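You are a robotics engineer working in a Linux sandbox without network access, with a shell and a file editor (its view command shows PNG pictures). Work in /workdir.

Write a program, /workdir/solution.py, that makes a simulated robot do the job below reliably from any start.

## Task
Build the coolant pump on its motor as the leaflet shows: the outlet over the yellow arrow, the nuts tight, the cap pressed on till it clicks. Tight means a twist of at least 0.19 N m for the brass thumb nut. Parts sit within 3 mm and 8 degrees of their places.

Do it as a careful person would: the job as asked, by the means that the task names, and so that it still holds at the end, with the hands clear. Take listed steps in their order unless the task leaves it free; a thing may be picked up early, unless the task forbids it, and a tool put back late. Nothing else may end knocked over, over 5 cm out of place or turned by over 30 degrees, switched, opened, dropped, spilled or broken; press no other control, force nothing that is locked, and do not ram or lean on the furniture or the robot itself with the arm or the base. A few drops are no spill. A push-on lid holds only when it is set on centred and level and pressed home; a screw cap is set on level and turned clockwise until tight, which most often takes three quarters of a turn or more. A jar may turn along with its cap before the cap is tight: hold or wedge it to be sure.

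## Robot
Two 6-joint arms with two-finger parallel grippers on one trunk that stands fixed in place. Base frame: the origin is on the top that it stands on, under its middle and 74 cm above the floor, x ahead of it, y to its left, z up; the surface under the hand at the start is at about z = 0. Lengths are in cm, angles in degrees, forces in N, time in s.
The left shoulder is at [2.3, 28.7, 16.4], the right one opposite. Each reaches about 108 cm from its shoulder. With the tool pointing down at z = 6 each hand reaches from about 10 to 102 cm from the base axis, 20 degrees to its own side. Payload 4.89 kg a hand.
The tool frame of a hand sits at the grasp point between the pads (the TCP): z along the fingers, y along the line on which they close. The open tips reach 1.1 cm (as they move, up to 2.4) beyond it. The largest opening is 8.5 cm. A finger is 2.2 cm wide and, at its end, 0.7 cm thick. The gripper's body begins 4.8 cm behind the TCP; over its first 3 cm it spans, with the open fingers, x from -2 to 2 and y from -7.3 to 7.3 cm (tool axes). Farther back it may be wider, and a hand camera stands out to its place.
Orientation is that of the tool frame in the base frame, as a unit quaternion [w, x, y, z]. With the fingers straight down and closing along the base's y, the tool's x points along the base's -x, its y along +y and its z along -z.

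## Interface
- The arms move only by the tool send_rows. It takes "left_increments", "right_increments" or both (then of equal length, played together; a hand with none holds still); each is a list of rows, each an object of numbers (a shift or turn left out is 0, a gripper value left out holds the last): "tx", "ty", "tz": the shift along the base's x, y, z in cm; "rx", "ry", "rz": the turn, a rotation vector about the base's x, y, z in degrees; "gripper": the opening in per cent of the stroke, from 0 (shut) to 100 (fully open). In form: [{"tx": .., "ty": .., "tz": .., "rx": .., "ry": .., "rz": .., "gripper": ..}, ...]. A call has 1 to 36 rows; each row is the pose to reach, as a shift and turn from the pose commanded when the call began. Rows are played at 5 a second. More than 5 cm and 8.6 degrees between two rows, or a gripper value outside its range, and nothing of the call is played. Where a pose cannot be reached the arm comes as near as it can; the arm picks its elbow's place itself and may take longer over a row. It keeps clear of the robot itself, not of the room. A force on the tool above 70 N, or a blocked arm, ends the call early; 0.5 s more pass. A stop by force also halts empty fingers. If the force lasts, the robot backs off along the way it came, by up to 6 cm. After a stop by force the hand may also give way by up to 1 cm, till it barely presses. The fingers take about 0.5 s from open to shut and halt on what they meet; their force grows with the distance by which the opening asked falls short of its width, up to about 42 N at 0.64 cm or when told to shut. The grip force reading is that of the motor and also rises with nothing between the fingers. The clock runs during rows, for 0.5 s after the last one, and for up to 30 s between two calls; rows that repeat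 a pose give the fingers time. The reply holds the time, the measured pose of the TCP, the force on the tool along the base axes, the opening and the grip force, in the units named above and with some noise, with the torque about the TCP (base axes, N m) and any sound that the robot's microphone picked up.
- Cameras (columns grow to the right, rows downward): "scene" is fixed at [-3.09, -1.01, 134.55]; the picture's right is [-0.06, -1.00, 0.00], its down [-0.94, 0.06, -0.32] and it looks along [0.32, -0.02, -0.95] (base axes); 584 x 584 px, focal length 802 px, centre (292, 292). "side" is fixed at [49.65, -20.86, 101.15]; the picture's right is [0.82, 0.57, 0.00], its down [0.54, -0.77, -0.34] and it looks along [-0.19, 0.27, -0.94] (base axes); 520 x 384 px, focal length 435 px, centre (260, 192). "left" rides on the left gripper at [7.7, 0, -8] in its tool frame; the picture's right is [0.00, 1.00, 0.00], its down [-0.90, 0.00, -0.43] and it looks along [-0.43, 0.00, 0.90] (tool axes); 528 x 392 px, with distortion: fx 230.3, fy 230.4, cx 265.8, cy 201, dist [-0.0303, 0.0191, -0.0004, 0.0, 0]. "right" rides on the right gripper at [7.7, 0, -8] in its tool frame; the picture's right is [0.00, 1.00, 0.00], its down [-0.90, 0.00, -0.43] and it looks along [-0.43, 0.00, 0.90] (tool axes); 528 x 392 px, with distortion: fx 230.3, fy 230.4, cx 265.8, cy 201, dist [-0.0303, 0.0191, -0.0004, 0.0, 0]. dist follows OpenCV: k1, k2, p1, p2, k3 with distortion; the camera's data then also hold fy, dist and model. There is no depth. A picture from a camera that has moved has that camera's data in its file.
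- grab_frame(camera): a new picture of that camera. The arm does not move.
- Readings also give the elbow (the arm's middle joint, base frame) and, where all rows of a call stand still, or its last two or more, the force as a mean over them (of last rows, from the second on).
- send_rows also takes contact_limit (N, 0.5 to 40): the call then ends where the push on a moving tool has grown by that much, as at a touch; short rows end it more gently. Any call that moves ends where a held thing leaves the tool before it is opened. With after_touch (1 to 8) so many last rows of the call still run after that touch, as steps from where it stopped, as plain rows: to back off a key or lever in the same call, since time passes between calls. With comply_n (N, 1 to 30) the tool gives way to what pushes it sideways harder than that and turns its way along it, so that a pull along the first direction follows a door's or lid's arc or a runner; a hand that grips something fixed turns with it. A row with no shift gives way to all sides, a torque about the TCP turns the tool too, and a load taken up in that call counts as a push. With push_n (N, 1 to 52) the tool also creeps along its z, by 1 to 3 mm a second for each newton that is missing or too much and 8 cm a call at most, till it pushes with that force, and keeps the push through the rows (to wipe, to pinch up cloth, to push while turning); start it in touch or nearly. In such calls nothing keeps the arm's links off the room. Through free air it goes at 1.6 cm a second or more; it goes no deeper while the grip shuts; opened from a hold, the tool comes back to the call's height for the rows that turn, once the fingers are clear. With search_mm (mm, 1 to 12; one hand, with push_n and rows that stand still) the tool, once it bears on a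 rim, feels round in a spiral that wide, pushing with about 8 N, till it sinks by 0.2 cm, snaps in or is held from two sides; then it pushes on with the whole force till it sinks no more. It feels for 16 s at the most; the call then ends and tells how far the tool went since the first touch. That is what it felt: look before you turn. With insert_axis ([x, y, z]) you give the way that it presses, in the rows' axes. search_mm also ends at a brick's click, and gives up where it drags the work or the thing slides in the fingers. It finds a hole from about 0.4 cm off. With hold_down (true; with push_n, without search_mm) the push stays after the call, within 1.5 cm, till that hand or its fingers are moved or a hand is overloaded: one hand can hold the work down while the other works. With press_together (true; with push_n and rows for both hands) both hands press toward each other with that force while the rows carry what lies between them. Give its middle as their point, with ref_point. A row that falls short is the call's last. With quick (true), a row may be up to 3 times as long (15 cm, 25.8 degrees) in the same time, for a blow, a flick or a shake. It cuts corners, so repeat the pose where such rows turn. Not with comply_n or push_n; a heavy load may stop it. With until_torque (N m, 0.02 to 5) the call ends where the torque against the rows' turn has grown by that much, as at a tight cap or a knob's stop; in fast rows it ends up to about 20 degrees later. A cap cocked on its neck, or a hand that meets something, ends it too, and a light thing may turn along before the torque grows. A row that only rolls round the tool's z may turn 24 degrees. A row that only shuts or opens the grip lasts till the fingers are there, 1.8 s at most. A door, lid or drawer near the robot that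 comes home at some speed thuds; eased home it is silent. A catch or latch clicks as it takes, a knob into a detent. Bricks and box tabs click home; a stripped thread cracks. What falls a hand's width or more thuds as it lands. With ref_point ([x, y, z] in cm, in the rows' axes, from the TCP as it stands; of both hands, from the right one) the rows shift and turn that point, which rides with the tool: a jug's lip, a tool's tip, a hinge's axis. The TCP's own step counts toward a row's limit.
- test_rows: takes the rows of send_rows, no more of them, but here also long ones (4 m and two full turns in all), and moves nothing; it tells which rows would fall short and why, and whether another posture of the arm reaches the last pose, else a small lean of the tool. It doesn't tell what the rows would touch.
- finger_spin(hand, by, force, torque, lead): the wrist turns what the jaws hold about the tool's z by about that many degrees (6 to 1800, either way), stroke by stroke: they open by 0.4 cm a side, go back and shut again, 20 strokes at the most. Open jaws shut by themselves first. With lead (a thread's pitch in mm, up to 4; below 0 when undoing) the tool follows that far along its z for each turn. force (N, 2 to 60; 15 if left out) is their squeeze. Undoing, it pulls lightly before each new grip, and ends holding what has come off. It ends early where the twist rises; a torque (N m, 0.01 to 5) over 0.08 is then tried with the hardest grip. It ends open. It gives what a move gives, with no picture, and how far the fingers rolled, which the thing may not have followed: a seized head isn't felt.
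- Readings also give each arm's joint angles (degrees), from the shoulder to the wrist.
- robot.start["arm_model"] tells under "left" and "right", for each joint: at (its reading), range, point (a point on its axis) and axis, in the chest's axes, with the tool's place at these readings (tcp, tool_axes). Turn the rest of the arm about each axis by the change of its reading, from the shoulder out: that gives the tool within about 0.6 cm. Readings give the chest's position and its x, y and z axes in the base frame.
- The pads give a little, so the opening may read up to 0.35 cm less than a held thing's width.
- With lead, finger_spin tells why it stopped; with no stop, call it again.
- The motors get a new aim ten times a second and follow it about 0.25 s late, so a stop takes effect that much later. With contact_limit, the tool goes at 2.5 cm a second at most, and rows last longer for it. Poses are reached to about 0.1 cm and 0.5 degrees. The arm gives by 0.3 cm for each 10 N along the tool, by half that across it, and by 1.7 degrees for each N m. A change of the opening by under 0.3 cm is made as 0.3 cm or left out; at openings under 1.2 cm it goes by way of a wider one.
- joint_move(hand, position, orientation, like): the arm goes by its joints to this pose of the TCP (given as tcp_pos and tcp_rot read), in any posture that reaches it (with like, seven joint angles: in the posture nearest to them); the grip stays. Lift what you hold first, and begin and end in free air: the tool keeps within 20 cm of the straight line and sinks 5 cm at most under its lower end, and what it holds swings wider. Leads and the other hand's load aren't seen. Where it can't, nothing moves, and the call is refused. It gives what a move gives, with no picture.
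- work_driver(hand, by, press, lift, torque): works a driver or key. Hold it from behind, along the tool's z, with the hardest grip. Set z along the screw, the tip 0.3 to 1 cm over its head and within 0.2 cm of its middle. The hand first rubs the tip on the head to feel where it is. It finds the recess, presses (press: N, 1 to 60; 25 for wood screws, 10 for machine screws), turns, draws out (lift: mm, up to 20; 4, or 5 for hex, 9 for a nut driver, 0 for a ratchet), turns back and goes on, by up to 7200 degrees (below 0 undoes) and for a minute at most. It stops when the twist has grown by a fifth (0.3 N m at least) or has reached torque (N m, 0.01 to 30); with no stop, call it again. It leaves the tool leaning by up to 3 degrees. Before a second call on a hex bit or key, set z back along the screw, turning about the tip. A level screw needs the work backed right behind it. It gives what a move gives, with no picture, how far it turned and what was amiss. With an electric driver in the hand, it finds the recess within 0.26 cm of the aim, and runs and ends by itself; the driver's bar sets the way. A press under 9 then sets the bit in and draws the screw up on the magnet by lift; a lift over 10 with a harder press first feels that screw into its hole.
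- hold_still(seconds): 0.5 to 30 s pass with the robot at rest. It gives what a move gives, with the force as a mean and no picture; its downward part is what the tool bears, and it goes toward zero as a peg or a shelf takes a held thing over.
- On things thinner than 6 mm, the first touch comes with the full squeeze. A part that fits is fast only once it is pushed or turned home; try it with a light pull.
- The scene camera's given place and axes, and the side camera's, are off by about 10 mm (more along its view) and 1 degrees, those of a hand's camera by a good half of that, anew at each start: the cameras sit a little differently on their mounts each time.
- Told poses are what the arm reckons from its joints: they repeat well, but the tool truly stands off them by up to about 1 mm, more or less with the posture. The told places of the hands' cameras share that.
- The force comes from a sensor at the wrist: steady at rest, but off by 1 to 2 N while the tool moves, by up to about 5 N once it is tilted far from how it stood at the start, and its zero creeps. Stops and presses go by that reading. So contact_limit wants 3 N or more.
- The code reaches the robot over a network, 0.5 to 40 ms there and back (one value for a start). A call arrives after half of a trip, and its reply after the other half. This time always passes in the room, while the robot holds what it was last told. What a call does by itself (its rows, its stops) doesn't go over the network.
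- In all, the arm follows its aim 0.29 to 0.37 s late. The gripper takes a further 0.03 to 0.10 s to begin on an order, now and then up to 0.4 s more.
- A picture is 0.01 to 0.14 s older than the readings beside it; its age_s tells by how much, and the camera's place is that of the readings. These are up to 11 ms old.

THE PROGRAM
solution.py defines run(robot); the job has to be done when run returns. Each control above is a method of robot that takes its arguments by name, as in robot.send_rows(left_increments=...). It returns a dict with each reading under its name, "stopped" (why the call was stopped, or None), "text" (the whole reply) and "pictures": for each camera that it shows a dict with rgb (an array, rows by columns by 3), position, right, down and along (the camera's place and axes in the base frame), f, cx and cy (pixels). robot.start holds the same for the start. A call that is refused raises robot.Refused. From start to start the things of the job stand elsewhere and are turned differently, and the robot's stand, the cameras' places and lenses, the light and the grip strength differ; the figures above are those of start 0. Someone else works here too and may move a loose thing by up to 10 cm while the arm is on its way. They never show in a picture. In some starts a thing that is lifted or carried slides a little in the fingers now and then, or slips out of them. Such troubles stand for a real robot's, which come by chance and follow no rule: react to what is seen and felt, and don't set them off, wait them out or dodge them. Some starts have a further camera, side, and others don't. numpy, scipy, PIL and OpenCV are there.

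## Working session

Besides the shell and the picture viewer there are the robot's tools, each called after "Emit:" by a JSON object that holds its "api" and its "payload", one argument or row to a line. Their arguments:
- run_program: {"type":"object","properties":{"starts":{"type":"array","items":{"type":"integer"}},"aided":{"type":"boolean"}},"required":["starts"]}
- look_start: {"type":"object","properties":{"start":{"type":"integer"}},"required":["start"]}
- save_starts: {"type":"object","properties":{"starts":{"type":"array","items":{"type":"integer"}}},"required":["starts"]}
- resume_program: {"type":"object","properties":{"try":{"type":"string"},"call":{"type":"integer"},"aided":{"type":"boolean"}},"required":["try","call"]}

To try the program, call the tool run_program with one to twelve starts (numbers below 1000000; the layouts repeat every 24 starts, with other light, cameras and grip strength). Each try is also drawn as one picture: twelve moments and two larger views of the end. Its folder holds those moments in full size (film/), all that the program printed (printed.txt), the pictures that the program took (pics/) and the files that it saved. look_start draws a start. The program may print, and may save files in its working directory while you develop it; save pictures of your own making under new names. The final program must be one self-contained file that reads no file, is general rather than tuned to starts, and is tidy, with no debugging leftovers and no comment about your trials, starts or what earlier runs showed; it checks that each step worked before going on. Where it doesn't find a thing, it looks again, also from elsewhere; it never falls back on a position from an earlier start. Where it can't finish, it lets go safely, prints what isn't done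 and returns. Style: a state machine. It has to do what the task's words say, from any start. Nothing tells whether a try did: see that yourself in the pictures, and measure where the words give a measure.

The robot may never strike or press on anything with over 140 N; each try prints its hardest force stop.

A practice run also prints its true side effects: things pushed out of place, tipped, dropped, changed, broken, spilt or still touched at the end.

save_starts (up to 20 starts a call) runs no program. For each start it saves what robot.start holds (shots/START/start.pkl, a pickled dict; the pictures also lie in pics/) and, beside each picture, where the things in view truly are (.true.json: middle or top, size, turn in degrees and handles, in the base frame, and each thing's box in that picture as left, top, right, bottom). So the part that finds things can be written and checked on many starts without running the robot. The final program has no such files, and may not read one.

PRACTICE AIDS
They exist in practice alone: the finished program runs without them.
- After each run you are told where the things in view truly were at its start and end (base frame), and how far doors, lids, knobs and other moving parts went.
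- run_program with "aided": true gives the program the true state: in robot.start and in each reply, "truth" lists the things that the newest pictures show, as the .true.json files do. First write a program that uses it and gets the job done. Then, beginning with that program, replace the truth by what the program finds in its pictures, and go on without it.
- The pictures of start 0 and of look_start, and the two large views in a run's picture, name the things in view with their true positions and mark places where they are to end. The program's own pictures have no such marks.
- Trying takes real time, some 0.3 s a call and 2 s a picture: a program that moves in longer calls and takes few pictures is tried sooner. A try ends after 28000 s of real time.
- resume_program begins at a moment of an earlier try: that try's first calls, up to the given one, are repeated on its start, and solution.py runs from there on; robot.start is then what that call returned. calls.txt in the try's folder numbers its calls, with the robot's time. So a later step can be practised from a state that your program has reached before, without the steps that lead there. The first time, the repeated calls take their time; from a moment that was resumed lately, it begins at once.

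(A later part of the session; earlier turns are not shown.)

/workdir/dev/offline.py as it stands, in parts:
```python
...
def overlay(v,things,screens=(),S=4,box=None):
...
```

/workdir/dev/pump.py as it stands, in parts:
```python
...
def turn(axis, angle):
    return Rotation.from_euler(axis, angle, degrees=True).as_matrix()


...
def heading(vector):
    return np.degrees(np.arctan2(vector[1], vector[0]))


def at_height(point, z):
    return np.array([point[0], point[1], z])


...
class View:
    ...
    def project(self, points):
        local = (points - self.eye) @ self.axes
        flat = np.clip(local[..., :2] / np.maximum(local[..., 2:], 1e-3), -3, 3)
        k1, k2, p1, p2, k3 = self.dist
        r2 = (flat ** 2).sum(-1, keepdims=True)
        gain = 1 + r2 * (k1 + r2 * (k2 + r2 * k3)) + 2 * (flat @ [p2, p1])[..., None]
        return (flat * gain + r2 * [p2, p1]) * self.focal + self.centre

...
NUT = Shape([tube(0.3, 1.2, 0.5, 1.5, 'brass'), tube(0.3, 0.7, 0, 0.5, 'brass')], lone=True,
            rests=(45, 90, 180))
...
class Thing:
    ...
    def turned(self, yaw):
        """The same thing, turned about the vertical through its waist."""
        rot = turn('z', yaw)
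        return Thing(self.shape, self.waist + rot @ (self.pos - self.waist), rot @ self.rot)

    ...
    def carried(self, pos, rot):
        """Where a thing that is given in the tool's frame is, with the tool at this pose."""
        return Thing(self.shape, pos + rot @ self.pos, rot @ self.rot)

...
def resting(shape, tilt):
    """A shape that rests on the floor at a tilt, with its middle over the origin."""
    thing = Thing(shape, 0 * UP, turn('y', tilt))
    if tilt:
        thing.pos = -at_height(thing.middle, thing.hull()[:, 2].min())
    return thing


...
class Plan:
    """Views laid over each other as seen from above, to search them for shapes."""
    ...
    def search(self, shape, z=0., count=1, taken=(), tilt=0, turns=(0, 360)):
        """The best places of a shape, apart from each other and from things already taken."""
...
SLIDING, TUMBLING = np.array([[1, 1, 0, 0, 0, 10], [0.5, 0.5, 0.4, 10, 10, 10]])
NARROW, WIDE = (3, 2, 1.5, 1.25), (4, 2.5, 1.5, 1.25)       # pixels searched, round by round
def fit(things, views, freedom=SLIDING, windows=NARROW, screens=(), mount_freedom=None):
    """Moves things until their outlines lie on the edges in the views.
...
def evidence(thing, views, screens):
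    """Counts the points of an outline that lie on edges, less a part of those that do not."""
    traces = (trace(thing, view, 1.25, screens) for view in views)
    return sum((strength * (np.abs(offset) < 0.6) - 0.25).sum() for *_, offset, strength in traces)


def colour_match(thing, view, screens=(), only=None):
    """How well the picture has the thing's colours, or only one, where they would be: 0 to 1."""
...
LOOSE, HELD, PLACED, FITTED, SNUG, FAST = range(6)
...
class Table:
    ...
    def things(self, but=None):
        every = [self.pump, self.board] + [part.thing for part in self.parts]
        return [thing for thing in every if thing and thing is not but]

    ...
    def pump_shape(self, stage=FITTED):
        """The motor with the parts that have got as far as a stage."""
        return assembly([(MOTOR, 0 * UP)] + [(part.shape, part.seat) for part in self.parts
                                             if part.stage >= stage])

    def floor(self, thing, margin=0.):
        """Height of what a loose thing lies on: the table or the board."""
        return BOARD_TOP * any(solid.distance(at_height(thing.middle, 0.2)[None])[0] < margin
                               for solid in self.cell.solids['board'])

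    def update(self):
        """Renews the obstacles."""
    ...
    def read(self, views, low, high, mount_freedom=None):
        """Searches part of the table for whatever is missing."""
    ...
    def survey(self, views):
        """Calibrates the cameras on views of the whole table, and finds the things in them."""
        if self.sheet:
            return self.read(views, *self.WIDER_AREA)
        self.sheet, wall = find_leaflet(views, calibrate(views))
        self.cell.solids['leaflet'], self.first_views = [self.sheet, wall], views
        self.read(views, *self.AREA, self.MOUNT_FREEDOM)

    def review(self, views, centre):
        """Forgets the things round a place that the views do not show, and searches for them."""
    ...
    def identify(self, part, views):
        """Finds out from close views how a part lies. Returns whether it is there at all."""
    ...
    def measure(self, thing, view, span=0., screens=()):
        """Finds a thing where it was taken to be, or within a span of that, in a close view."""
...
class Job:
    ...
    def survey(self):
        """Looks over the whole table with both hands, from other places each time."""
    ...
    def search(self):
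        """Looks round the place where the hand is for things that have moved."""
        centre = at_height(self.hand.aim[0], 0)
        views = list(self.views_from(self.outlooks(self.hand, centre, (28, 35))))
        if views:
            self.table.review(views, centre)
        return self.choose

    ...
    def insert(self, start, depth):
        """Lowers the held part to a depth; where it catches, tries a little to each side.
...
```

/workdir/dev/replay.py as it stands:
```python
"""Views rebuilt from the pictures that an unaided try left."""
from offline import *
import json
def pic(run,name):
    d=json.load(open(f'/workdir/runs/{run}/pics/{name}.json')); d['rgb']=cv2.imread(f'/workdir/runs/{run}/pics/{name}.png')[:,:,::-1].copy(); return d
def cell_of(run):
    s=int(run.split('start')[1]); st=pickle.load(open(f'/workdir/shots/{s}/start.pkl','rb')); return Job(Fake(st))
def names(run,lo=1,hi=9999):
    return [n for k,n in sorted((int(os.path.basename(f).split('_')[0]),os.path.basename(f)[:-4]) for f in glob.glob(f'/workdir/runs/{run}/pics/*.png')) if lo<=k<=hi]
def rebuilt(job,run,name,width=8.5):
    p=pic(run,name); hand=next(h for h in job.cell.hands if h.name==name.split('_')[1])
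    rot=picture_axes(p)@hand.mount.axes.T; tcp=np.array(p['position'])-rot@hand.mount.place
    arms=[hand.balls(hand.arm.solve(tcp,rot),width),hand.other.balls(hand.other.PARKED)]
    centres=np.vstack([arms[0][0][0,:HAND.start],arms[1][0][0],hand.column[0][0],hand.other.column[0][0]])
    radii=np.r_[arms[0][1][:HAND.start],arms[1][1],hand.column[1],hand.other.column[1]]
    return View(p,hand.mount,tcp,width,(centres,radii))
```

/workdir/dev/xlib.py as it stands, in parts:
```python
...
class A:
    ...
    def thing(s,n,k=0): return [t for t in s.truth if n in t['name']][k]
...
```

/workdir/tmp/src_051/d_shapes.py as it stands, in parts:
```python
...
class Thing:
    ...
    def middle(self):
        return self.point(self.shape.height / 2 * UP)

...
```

View /workdir/tmp/leaf155b.png

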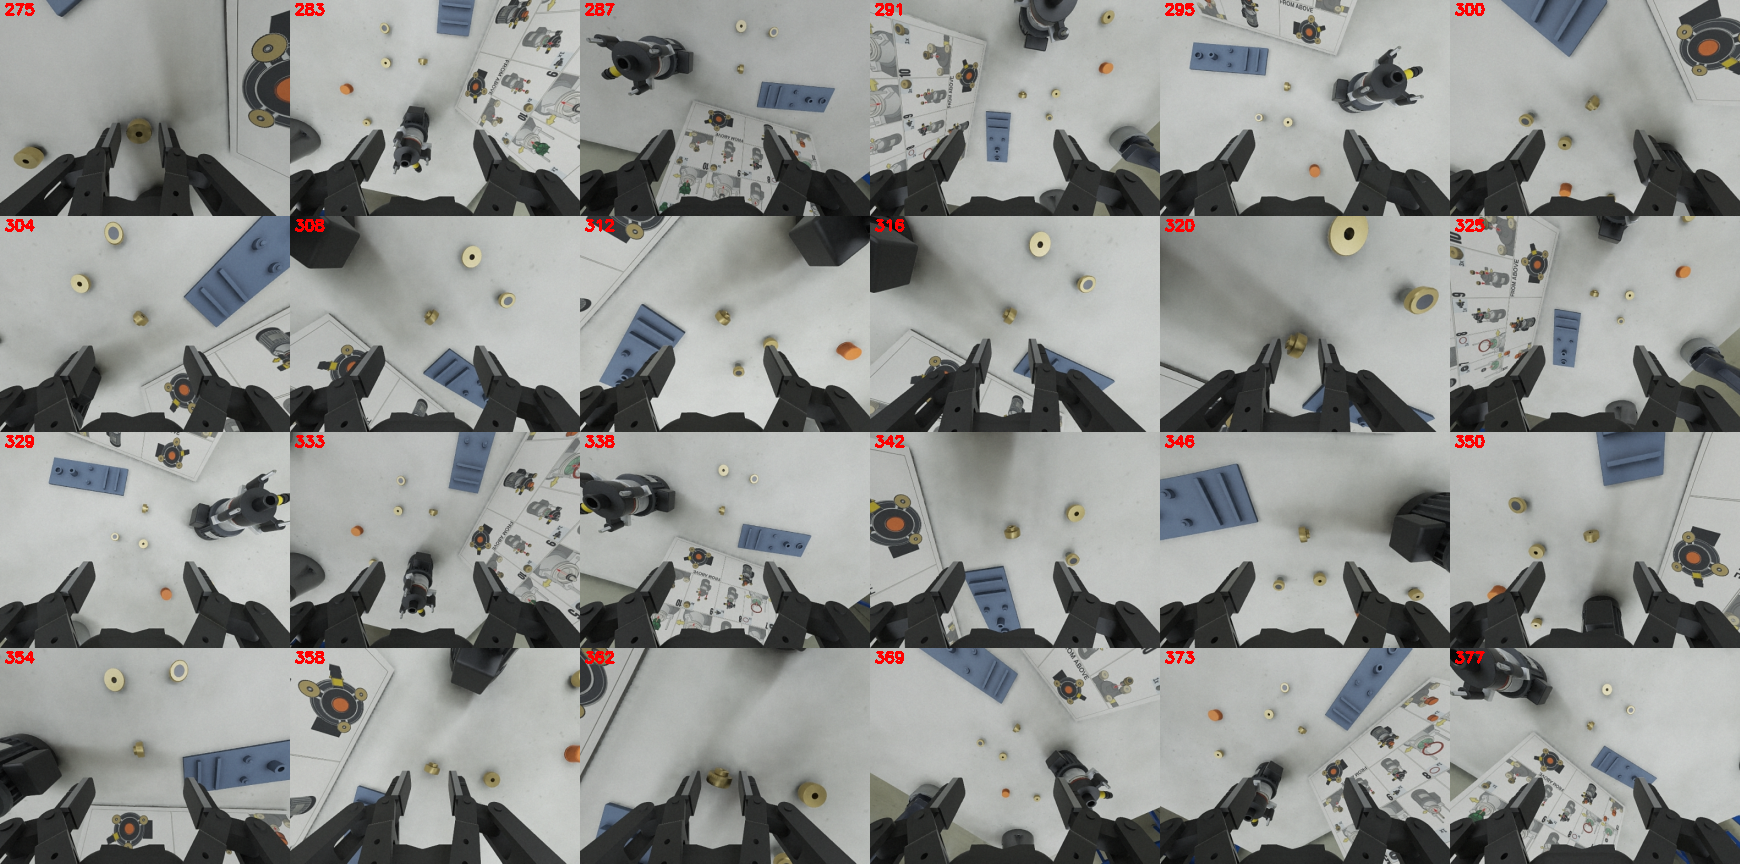

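```bash
cd /workdir; cat src/d_shapes.py; cat > tmp/leaf3.py <<'EOF'
import sys; sys.path.insert(0,'/workdir/dev')
from replay import *
run='051_start155'
job=cell_of(run); T=job.table
V=[rebuilt(job,run,n) for n in names(run,1,52)]
T.survey(V)
job.hand=job.cell.hands[1]
W=[rebuilt(job,run,n,5) for n in names(run,55,74)]
for w in W: T.measure(T.pump,w,4)
fit([T.pump],W,mount_freedom=np.array([0.1, 0.1, 0.15, 0.15, 0.15, 0.15]))
for p in T.parts[:7]: p.stage=FITTED; p.thing=None; p.home=None
T.pump.shape=T.pump_shape(); T.update()
nut=T.nuts[0]; nut.thing=None; nut.doubtful=True
ims=[]
for a,b,c,d in ((283,295,300,312),(325,338,342,354),(439,451,456,468)):
    nut.thing=None; nut.doubtful=True
    T.review([rebuilt(job,run,n) for n in names(run,a,b)],np.array([42,-4,0.]))
    print('fallen',T.dbg,nut.thing.middle)
    U=[rebuilt(job,run,n) for n in names(run,c,d)]
    r=T.identify(nut,U); print('ident',r,T.dbg,nut.thing.middle,nut.thing.tilt,heading(nut.thing.rot[:,2]))
    for v in U:
        cx,cy=v.project(nut.thing.middle[None])[0]
        ims.append(overlay(v,[nut.thing],S=6,box=(int(cx)-30,int(cy)-30,int(cx)+30,int(cy)+30)))
cv2.imwrite('tmp/leaf3.png',np.vstack([np.hstack(ims[i:i+4]) for i in range(0,12,4)]))
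EOF
python3 tmp/leaf3.py
```

```text
# ---------------------------------------------------------------- shapes of the things

def tube(inner, outer, low, high, colour=None, at=(0., 0.)):
    return at_height(at, 0), inner, outer, low, high, colour


def slab(outline, low, high, colour=None, yaw=0.):
    """A convex prism; its outline runs counter-clockwise."""
    return np.array([(x, y, 0.) for x, y in outline]) @ turn('z', yaw).T, low, high, colour


def bar(start, end, half):
    return (start, -half), (end, -half), (end, half), (start, half)


class Shape:
    """Upright tubes and slabs, with the origin at the foot.

    The first tube is the main one. rests are the tilts at which it can lie after a fall, and
    contrast is the step in colour from which one of its edges counts in full.
    """

    def __init__(self, tubes, slabs=(), lone=False, rests=(), contrast=16):
        self.tubes, self.slabs, self.lone, self.rests = list(tubes), list(slabs), lone, (0, *rests)
        self.contrast = contrast
        self.blocks = [Solid(np.vstack([0.98 * outline + 0.02 * outline.mean(0) + z * UP
                                        for z in (low, high - 0.02)]))
                       for outline, low, high, _ in slabs]
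        self.hulls = [drum(at, outer, low, high) for at, _, outer, low, high, _ in tubes]
        self.hulls += [block.points for block in self.blocks]
        self.height = max(hull[:, 2].max() for hull in self.hulls)
        self.radius = max(norm(hull[:, :2], axis=1).max() for hull in self.hulls)
        self.round = not slabs and not any(at.any() for at, *_ in tubes)
        rims, feet, spots = [], [], []
        for at, inner, outer, low, high, colour in tubes:
            rims += self.circle(at, outer, high) + self.circle(at, inner, high)
            feet += self.circle(at, outer, low) + self.circle(at, inner, low)
            for share, (z, normal) in itertools.product(
                    (0.3, 0.7) if outer - inner > 1 else (0.5,), ((high, UP), (low, -UP))):
                ring = self.circle(at, inner + share * (outer - inner), z)[::3]
                spots += [(point, normal, colour) for point, _ in ring]
            for z in np.linspace(low, high, int(high - low) + 3)[1:-1]:
                spots += [(point, np.cross(way, UP), colour)
                          for point, way in self.circle(at, outer, z)[::2]]
        for outline, _, high, colour in slabs:
            for a, b in zip(outline, np.roll(outline, -1, 0)):
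                count = int(np.clip(3 * norm(b - a), 3, 20))
                points = a + (b - a) * (np.arange(count)[:, None] + 0.5) / count + high * UP
                rims += [(point, (b - a) / norm(b - a)) for point in points]
                middle = outline.mean(0) + high * UP
                spots += [(0.6 * point + 0.4 * middle, UP, colour) for point in points]
        self.rims, self.edges = np.array(rims), np.array(rims + feet)
        self.spots = [np.array(column) for column in zip(*(spot for spot in spots if spot[2]))]

    @staticmethod
    def circle(at, radius, z):
        count = int(np.clip(26 * radius, 12, 60)) if radius else 0
        return [(at + polar(radius, a, z), polar(1, a + 90))
                for a in np.linspace(0, 360, count, endpoint=False)]

    def hides(self, points, eye):
        """Which points it hides from an eye; all in its own frame."""
        rays = eye - points
        hidden = np.zeros(len(points), bool)
        climb = np.where(np.abs(rays[:, 2]) < 1e-6, 1e-6, rays[:, 2])
        for at, inner, outer, low, high, _ in self.tubes:
            ends = np.sort([(z - points[:, 2]) / climb for z in (low + 0.02, high - 0.02)], 0)
            first, last = np.maximum(ends[0], 0), np.minimum(ends[1], 1)
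            flat, drift = (points - at)[:, :2], rays[:, :2]
            nearest = np.clip(-(flat * drift).sum(1) / ((drift ** 2).sum(1) + 1e-9), first, last)
            least, *outmost = (norm(flat + t[:, None] * drift, axis=1)
                               for t in (nearest, first, last))
            hidden |= (first < last) & (least < outer - 0.02) & (
                np.maximum(*outmost) > (inner + 0.02 if inner else -1))
        for block in self.blocks:
            hidden |= block.hides(points, eye)
        return hidden

    def outline(self, eye):
        """Points and tangents of the edges and flanks that an eye sees."""
        edges = [self.edges]
        for at, _, outer, low, high, _ in self.tubes:
            away = (eye - at)[:2]
            half = np.degrees(np.arccos(min(1., outer / max(norm(away), 1e-6))))
            heights = np.linspace(low, high, int(min(5 * (high - low), 14)) + 2)[1:-1]
            edges += [[(at + polar(outer, heading(away) + sign * half, z), UP)]
                      for sign in (-1, 1) for z in heights]
        edges = np.vstack(edges)
        return edges[~self.hides(edges[:, 0], eye)].transpose(1, 0, 2)

    def swatches(self, eye):
        """Points of the coloured faces that look toward an eye, and their colours."""
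        points, normals, colours = self.spots
        rays = eye - points
        seen = ((rays * normals).sum(1) > 0.55 * norm(rays, axis=1)) & ~self.hides(points, eye)
        return points[seen], colours[seen]


LUGS = (60, 180, 300)
STUDS = [polar(4.5, angle) for angle in LUGS]
MOTOR = Shape(
    [tube(1.83, 3.1, 11.6, 12.5, 'light'), tube(0, 4.2, 0, 8.8), tube(1.83, 2.9, 8.8, 11.6)]
    + [tube(0, 0.29, 12.5, 17.8, at=stud) for stud in STUDS],
    [slab(bar(2.9, 5.27, 0.77), 11.6, 12.5, 'light', angle) for angle in LUGS]
    + [slab(((4.4, -1.09), (6.04, 0), (4.4, 1.09)), 11.3, 11.48, 'yellow'),
       slab(bar(3, 4.45, 0.52), 11.3, 11.48, 'yellow')])
TERMINAL_BOX = corners((3.6, 6.15), (-2.3, 2.3), (2.4, 7.4)) @ turn('z', 150).T
REAR = Shape([tube(1.46, 2.9, 3, 3.52, 'light'), tube(2.21, 2.4, 3.52, 4.1),
              tube(1.46, 1.71, 0, 3), tube(0.5, 0.78, 0.3, 0.92), tube(0, 1.71, 0, 0.3)],
             rests=(68, 180))
SPINDLE = Shape([tube(0, 0.4, 0, 5.6, 'light')], rests=(90,), contrast=8)
RING = Shape([tube(0.46, 0.92, 0, 0.5, 'dark')], lone=True, rests=(90,), contrast=10)
IMPELLER = Shape([tube(0.44, 2.1, 2.05, 2.19, 'green'), tube(0.44, 0.8, 2.19, 3),
                  tube(0.44, 1.32, 0, 2.05)], lone=True, rests=(69, 148, 180))
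SEAL = Shape([tube(2.44, 2.83, 0.14, 0.26, 'red')], lone=True)
FRONT_BODY = 2.6
FRONT = Shape([tube(0.7, 2.86, 0, FRONT_BODY, 'dark'), tube(0.76, 1.07, FRONT_BODY, 4.6, 'dark')]
              + [tube(0.34, 0.766, 0, FRONT_BODY, 'dark', stud) for stud in STUDS],
              [slab(bar(3.5, 4.8, 0.81), 0.6, 1.5, 'yellow'), slab(bar(4.8, 6.3, 0.7), 0.6, 1.5)])
NUT = Shape([tube(0.3, 1.2, 0.5, 1.5, 'brass'), tube(0.3, 0.7, 0, 0.5, 'brass')], lone=True,
            rests=(45, 90, 180))
STRAINER = Shape([tube(0.6, 1.03, 1.28, 2.1, 'brass'), tube(0, 0.62, 0, 2.1)], lone=True,
                 rests=(72, 90, 180))
CAP = Shape([tube(0, 1.38, 0.04, 1.75, 'orange'), tube(1.12, 1.45, 0, 0.08)], lone=True,
            rests=(86, 180))
BOARD = Shape([tube(0.4, 0.9, 0.45, 2.1, at=(-4, 0)), tube(0.75, 1.1, 0.45, 1.2, at=(-8.3, 0))],
              [slab(bar(-11, 11, 4), 0, 0.45, 'blue')])
BOARD_TOP, RAIL_TOP = 0.6, 1.4
HOLDERS = (BOARD.hulls[:2] + [drum((0.5, y), 0.55, 0.45, 1.9) for y in (-2.1, 2.1)]
           + [corners((x - 0.25, x + 0.25), (-3.3, 3.3), (0.45, RAIL_TOP)) for x in (5.2, 8.8)])


def assembly(pieces):
    """One shape made of others, each with its foot at some point."""
    return Shape([(at + at_height(foot, 0), inner, outer, low + foot[2], high + foot[2], colour)
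                  for shape, foot in pieces for at, inner, outer, low, high, colour in shape.tubes],
                 [(outline + at_height(foot, 0), low + foot[2], high + foot[2], colour)
                  for shape, foot in pieces for outline, low, high, colour in shape.slabs])


@dataclass(eq=False)
class Thing:
    """A shape at a pose."""
    shape: Shape
    pos: np.ndarray
    rot: np.ndarray = field(default_factory=lambda: np.eye(3))

    @property
    def yaw(self):
        return heading(self.rot[:, 0])

    @property
    def tilt(self):
        return slant(self.rot)

    @property
    def middle(self):
        return self.point(self.shape.height / 2 * UP)

    @property
    def waist(self):
        """The middle of its main tube."""
        return self.point(np.mean(self.shape.tubes[0][3:5]) * UP)

    def turned(self, yaw):
        """The same thing, turned about the vertical through its waist."""
        rot = turn('z', yaw)
        return Thing(self.shape, self.waist + rot @ (self.pos - self.waist), rot @ self.rot)

    def lies_like(self, other):
        lever = max(self.shape.radius, self.shape.height / 2)
        return max(norm(self.middle - other.middle), lever * norm((self.rot - other.rot)[:, 2])) < 0.33

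    def point(self, local):
        return self.pos + local @ self.rot.T

    def local(self, point):
        return (point - self.pos) @ self.rot

    def hides(self, points, eye):
        return self.shape.hides(self.local(points), self.local(eye))

    def hull(self):
        return self.point(np.vstack(self.shape.hulls))

    def seen_from(self, pos, rot):
        """The same thing, in the frame of a tool at this pose."""
        return Thing(self.shape, (self.pos - pos) @ rot, rot.T @ self.rot)

    def carried(self, pos, rot):
        """Where a thing that is given in the tool's frame is, with the tool at this pose."""
        return Thing(self.shape, pos + rot @ self.pos, rot @ self.rot)

    def tool_for(self, pos, rot):
        """The pose of the tool that brings a thing, given in the tool's frame, to this pose."""
        return pos - rot @ self.rot.T @ self.pos, rot @ self.rot.T


def resting(shape, tilt):
    """A shape that rests on the floor at a tilt, with its middle over the origin."""
    thing = Thing(shape, 0 * UP, turn('y', tilt))
    if tilt:
        thing.pos = -at_height(thing.middle, thing.hull()[:, 2].min())
    return thing
fallen 0.34 40,-3/9:.63*(.54-.00) 0.13 53,22/72:.56*(.45-.36) [40.405 -2.676  0.728]
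ident True 45/89/0.0:40 42/125/0.1:35 45/89/-0.0:28 [40.387 -3.032  1.042] 45.00000000000001 89.28763267783144
fallen 0.33 41,-3/13:.66*(.50-.00) 0.03 52,21/84:.35*(.27-.31) [40.52  -2.722  0.796]
ident True 45/124/0.0:52 43/124/-0.0:39 45/82/0.0:35 [40.493 -2.904  1.042] 45.00000000000003 123.78621779623855
fallen 0.34 40,-3/4:.64*(.53-.00) [40.321 -2.671  0.951]
ident True 43/118/-0.0:30 45/121/0.0:27 41/41/-0.0:25 [40.51  -2.99   1.042] 45.000000000000014 121.31809970400293
```

View /workdir/tmp/leaf3.png

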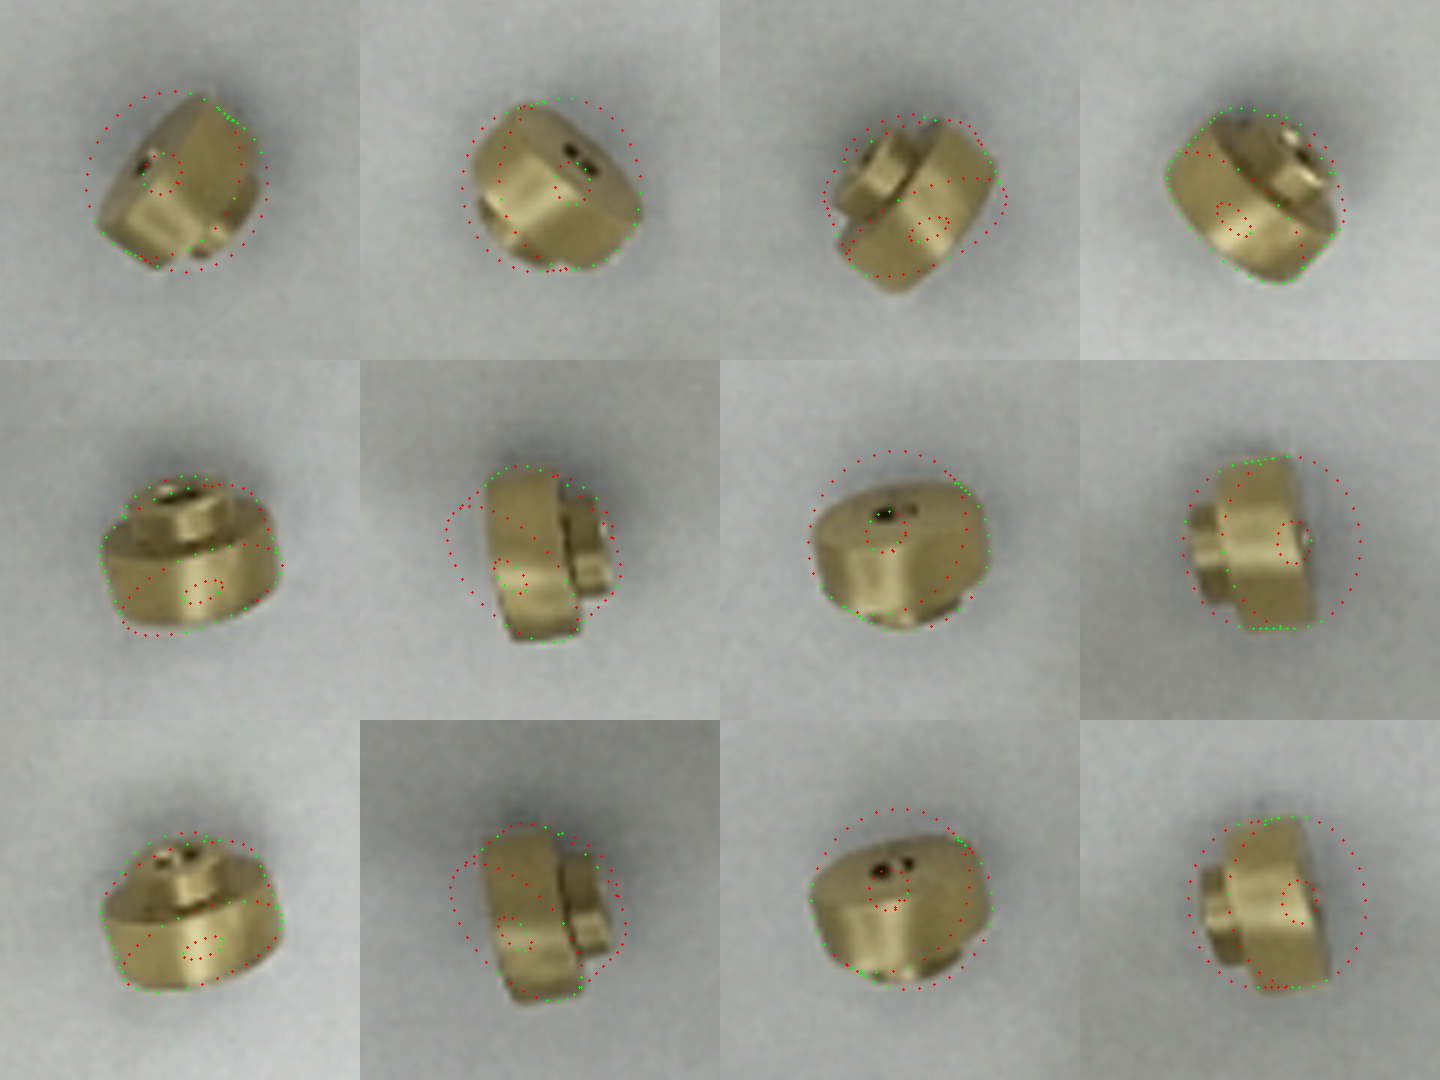

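```bash
cd /workdir; cat > tmp/leaf4.py <<'EOF'
exec(open('/workdir/tmp/leaf3.py').read().split("ims=[]")[0])
for a,b,c,d in ((283,295,300,312),(325,338,342,354)):
    nut.thing=None; nut.doubtful=True
    T.review([rebuilt(job,run,n) for n in names(run,a,b)],np.array([42,-4,0.]))
    views=[rebuilt(job,run,n) for n in names(run,c,d)]
    guess=nut.thing; screens=T.things(but=guess); taken=[t for t in screens if t is not T.board]
    plan=Plan(views,guess.middle[:2]-6,guess.middle[:2]+6,.15)
    print('floor',T.floor(guess,2))
    for tilt in NUT.rests:
        for s,th in plan.search(NUT,0,1,taken,tilt):
            print('tilt',tilt,'score',round(s,2),th.middle,heading(th.rot[:,2]))
            for yaw in range(0,360 if tilt%180 else 1,45):
                t=th.turned(yaw); sh,=fit([t],views,SLIDING,WIDE,screens)
                print('   ',yaw,round(sh,2),t.middle,round(heading(t.rot[:,2])),'ev',round(evidence(t,views,screens)),'col',np.round([colour_match(t,v,screens) for v in views],2))
EOF
python3 tmp/leaf4.py
```

```text
floor 0.0
tilt 0 score 0.61 [40.555 -2.976  0.75 ] 0.0
    0 0.32 [40.394 -2.767  0.75 ] 0 ev 24 col [0.95 1.   1.   1.  ]
tilt 45 score 0.72 [40.255 -2.976  1.042] -9.000000000000014
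    0 0.29 [40.219 -2.795  1.042] -15 ev 13 col [0.82 1.   0.88 1.  ]
    45 0.29 [40.223 -2.877  1.042] 25 ev 13 col [0.96 0.9  1.   1.  ]
    90 0.38 [40.387 -3.032  1.042] 89 ev 40 col [0.72 1.   1.   1.  ]
    135 0.33 [40.555 -2.973  1.042] 125 ev 26 col [0.85 0.98 1.   1.  ]
    180 0.31 [40.636 -2.749  1.042] 178 ev 19 col [0.97 1.   0.92 1.  ]
    225 0.24 [40.579 -2.757  1.042] -139 ev 2 col [0.85 0.93 1.   1.  ]
    270 0.3 [40.481 -2.741  1.042] -103 ev 12 col [0.81 1.   1.   1.  ]
    315 0.31 [40.292 -2.698  1.042] -51 ev 24 col [0.79 0.87 0.88 1.  ]
tilt 90 score 0.55 [41.005 -3.276  1.224] 144.0
    0 0.24 [41.052 -3.265  1.224] 141 ev -3 col [0.77 0.7  0.77 1.  ]
    45 0.25 [41.095 -3.112  1.224] -174 ev 1 col [0.91 0.77 0.54 0.77]
    90 0.21 [40.923 -2.902  1.224] -122 ev -17 col [0.81 0.88 0.83 0.85]
    135 0.3 [40.75  -2.8    1.224] -83 ev 18 col [0.92 0.93 1.   0.86]
    180 0.25 [40.641 -2.947  1.224] -37 ev 4 col [0.99 0.9  0.93 1.  ]
    225 0.29 [40.622 -3.163  1.224] 5 ev 21 col [0.87 0.78 0.76 0.99]
    270 0.19 [40.705 -3.34   1.224] 60 ev -22 col [0.81 0.77 0.8  0.93]
    315 0.21 [40.805 -3.216  1.224] 98 ev -19 col [0.77 0.85 1.   1.  ]
tilt 180 score 0.58 [40.855 -3.126  0.75 ] 0.0
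    0 0.23 [40.847 -3.103  0.75 ] 0 ev -9 col [0.95 1.   0.92 0.94]
floor 0.0
tilt 0 score 0.61 [40.37  -3.022  0.75 ] 0.0
    0 0.33 [40.416 -2.85   0.75 ] 0 ev 20 col [1.   0.89 1.   0.86]
tilt 45 score 0.69 [40.37  -2.872  1.042] -12.000000000000032
    0 0.25 [40.292 -2.81   1.042] -8 ev -1 col [1.   1.   0.9  0.77]
    45 0.27 [40.247 -2.88   1.042] 35 ev 8 col [1.   0.74 0.92 1.  ]
    90 0.38 [40.36  -2.931  1.042] 82 ev 35 col [0.93 0.77 1.   0.8 ]
    135 0.42 [40.493 -2.904  1.042] 124 ev 52 col [1.   1.   0.87 0.57]
    180 0.31 [40.577 -2.815  1.042] 170 ev 17 col [1.   0.84 1.   0.72]
    225 0.24 [40.549 -2.681  1.042] -138 ev -2 col [1.   0.71 0.94 1.  ]
    270 0.28 [40.469 -2.709  1.042] -102 ev 11 col [1.   0.86 0.99 0.57]
    315 0.31 [40.329 -2.719  1.042] -50 ev 18 col [1.   1.   0.92 0.64]
tilt 90 score 0.55 [41.12  -3.172  1.224] 153.0
    0 0.17 [41.183 -3.179  1.224] 158 ev -29 col [0.76 0.88 0.65 0.61]
    45 0.18 [41.064 -3.01   1.224] -163 ev -23 col [0.77 0.88 0.86 0.6 ]
    90 0.18 [41.047 -2.857  1.224] -110 ev -24 col [0.8  0.8  0.81 0.82]
    135 0.33 [40.954 -2.874  1.224] -77 ev 32 col [0.83 0.85 0.7  0.84]
    180 0.28 [40.685 -3.052  1.224] -20 ev 12 col [1.   1.   0.89 0.66]
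    225 0.22 [40.715 -3.118  1.224] 15 ev -10 col [0.91 0.83 0.85 0.82]
    270 0.21 [40.808 -3.383  1.224] 61 ev -19 col [0.77 0.64 0.77 0.72]
    315 0.2 [40.954 -3.151  1.224] 117 ev -17 col [1.   0.91 0.69 0.84]
tilt 180 score 0.55 [40.82  -3.022  0.75 ] 0.0
    0 0.21 [40.832 -3.024  0.75 ] 0 ev -20 col [0.93 0.96 1.   1.  ]
```

```bash
cd /workdir; cat > tmp/leaf5.py <<'EOF'
exec(open('/workdir/tmp/leaf3.py').read().split("ims=[]")[0])
ims=[]
for a,b,c,d in ((283,295,300,312),(325,338,342,354),(439,451,456,468)):
    nut.thing=None; nut.doubtful=True
    T.review([rebuilt(job,run,n) for n in names(run,a,b)],np.array([42,-4,0.]))
    views=[rebuilt(job,run,n) for n in names(run,c,d)]
    guess=nut.thing; screens=T.things(but=guess); taken=[t for t in screens if t is not T.board]
    out=[]
    for dx,dy in ((0,0),(0,-.3),(0,.3),(.3,0),(-.3,0)):
      for yaw in range(0,360,15):
        t=resting(NUT,90).carried(at_height(guess.middle,0)+[dx,dy,0],turn('z',yaw)); sh,=fit([t],views,SLIDING,WIDE,screens)
        out.append((evidence(t,views,screens),sh,dx,dy,yaw,t))
    out.sort(key=lambda o:-o[0])
    for e,sh,dx,dy,yaw,t in out[:8]: print(round(e),round(sh,2),dx,dy,yaw,t.middle,round(heading(t.rot[:,2])))
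    t=out[0][-1]
    u=replace(t); print('tumble',fit([u],views,TUMBLING,WIDE,screens),u.tilt,u.middle,evidence(u,views,screens))
    for v in views:
        cx,cy=v.project(t.middle[None])[0]
        ims.append(overlay(v,[t],S=6,box=(int(cx)-30,int(cy)-30,int(cx)+30,int(cy)+30)))
cv2.imwrite('tmp/leaf3.png',np.vstack([np.hstack(ims[i:i+4]) for i in range(0,12,4)]))
EOF
python3 tmp/leaf5.py
```

```text
170 0.74 0 -0.3 90 [40.466 -3.039  1.224] 104
170 0.73 0 -0.3 105 [40.467 -3.039  1.224] 104
168 0.72 0 -0.3 120 [40.467 -3.039  1.224] 105
108 0.54 0 0 105 [40.471 -2.989  1.224] 108
101 0.54 0 0 285 [40.344 -2.56   1.224] -76
101 0.53 -0.3 0 285 [40.344 -2.559  1.224] -76
100 0.53 0 0.3 285 [40.344 -2.559  1.224] -76
100 0.52 0 0.3 270 [40.347 -2.555  1.224] -76
tumble [np.float64(0.7341640600601382)] 89.69088262350245 [40.466 -3.037  1.239] 172.78836385409033
172 0.73 0 -0.3 105 [40.475 -3.033  1.224] 105
170 0.73 0 -0.3 90 [40.474 -3.034  1.224] 105
170 0.73 0 0 105 [40.475 -3.033  1.224] 105
168 0.73 0 -0.3 120 [40.475 -3.033  1.224] 105
114 0.55 0 0 90 [40.436 -2.988  1.224] 100
99 0.49 0 0 120 [40.491 -2.996  1.224] 110
96 0.53 0 0 285 [40.344 -2.556  1.224] -75
96 0.52 0 0.3 300 [40.343 -2.554  1.224] -75
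tumble [np.float64(0.7292020191414078)] 89.87328428411601 [40.474 -3.032  1.226] 169.486856897672
153 0.67 0.3 0 105 [40.464 -3.055  1.224] 105
153 0.67 0 -0.3 105 [40.46  -3.06   1.224] 105
153 0.68 0 -0.3 120 [40.46  -3.06   1.224] 105
151 0.67 0 -0.3 90 [40.461 -3.058  1.224] 105
99 0.52 -0.3 0 300 [40.33  -2.579  1.224] -75
98 0.52 0 0 285 [40.332 -2.578  1.224] -75
97 0.52 0 0.3 300 [40.332 -2.579  1.224] -75
97 0.52 -0.3 0 285 [40.332 -2.578  1.224] -75
tumble [np.float64(0.7104208461577526)] 89.97332839592812 [40.464 -3.055  1.274] 163.8448701699575
```

View /workdir/tmp/leaf3.png

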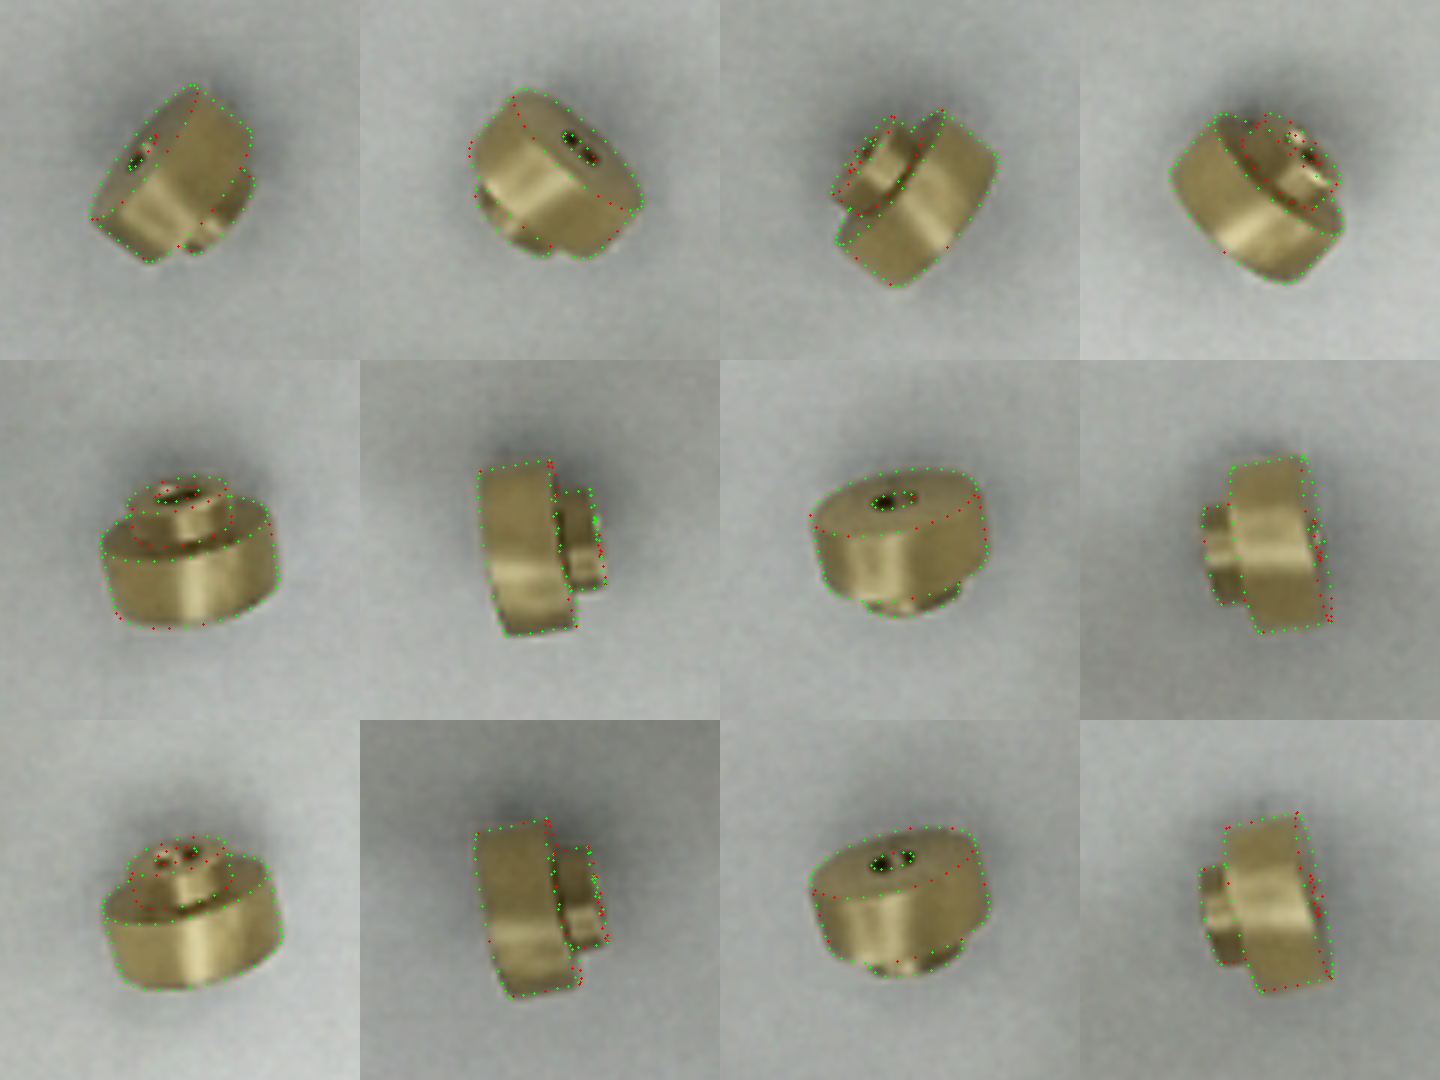

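```bash
cd /workdir; grep -c IDENT runs/*/log.txt | grep -v ":0" | tr '\n' ' '; echo; ls tmp/*.py | tr '\n' ' '; grep -l "identify" tmp/*.py dev/*.py; nproc
```

```text
runs/030_start12/log.txt:13 runs/030_start17/log.txt:11 runs/030_start19/log.txt:15 runs/030_start2/log.txt:13 runs/030_start22/log.txt:9 runs/030_start5/log.txt:17 runs/030_start7/log.txt:14 runs/030_start9/log.txt:11 runs/031_start0/log.txt:12 runs/031_start11/log.txt:16 runs/031_start18/log.txt:13 runs/031_start20/log.txt:15 runs/031_start23/log.txt:18 runs/031_start3/log.txt:20 runs/031_start6/log.txt:12 runs/031_start8/log.txt:18 runs/032_start36/log.txt:1 runs/034_start48/log.txt:4 runs/034_start52/log.txt:4 runs/035_start61/log.txt:1 runs/035_start63/log.txt:2 runs/035_start64/log.txt:2 runs/036_start81/log.txt:1 runs/036_start92/log.txt:4 runs/036_start95/log.txt:6 runs/037_start75/log.txt:1 runs/037_start77/log.txt:1 runs/037_start81/log.txt:7 runs/037_start92/log.txt:5 runs/037_start93/log.txt:4 runs/039_start123/log.txt:1 runs/041_start16/log.txt:2 runs/041_start17/log.txt:3 runs/041_start6/log.txt:4 runs/041_start7/log.txt:2 runs/049_start0/log.txt:3 runs/049_start1/log.txt:5 runs/049_start2/log.txt:6 runs/049_start5/log.txt:1 runs/050_start0/log.txt:2 runs/050_start2/log.txt:2 runs/050_start3/log.txt:4 runs/050_start4/log.txt:3 runs/050_start7/log.txt:1 runs/050_start9/log.txt:2 
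tmp/a.py tmp/b.py tmp/ba.py tmp/ba2.py tmp/c.py tmp/cmp147.py tmp/crop.py tmp/dry.py tmp/e.py tmp/e1.py tmp/e2.py tmp/e3.py tmp/e4.py tmp/e5.py tmp/fall.py tmp/final_033.py tmp/final_038.py tmp/final_042.py tmp/final_044.py tmp/final_051.py tmp/forced_slide.py tmp/ident.py tmp/leaf.py tmp/leaf2.py tmp/leaf3.py tmp/leaf4.py tmp/leaf5.py tmp/mont.py tmp/motor.py tmp/ov.py tmp/parts.py tmp/peek.py tmp/pokes.py tmp/res.py tmp/resurvey.py tmp/sb.py tmp/scan_slide.py tmp/scan_slide2.py tmp/sh.py tmp/sheet2.py tmp/sl2.py tmp/sl3.py tmp/sl4.py tmp/sl5.py tmp/sl6.py tmp/sl7.py tmp/sl8.py tmp/sl9.py tmp/slide147.py tmp/slides.py tmp/stats.py tmp/sv.py tmp/t1.py tmp/t10.py tmp/t11.py tmp/t12.py tmp/t13.py tmp/t14.py tmp/t15.py tmp/t2.py tmp/t3.py tmp/t4.py tmp/t5.py tmp/t6.py tmp/t7.py tmp/t8.py tmp/t9.py tmp/tw.py tmp/v1.py tmp/vsheet.py tmp/e4.py
tmp/final_033.py
tmp/final_038.py
tmp/final_042.py
tmp/final_044.py
tmp/final_051.py
tmp/ident.py
tmp/leaf3.py
tmp/t14.py
dev/devrun.py
dev/final.py
dev/pump.py
2
```

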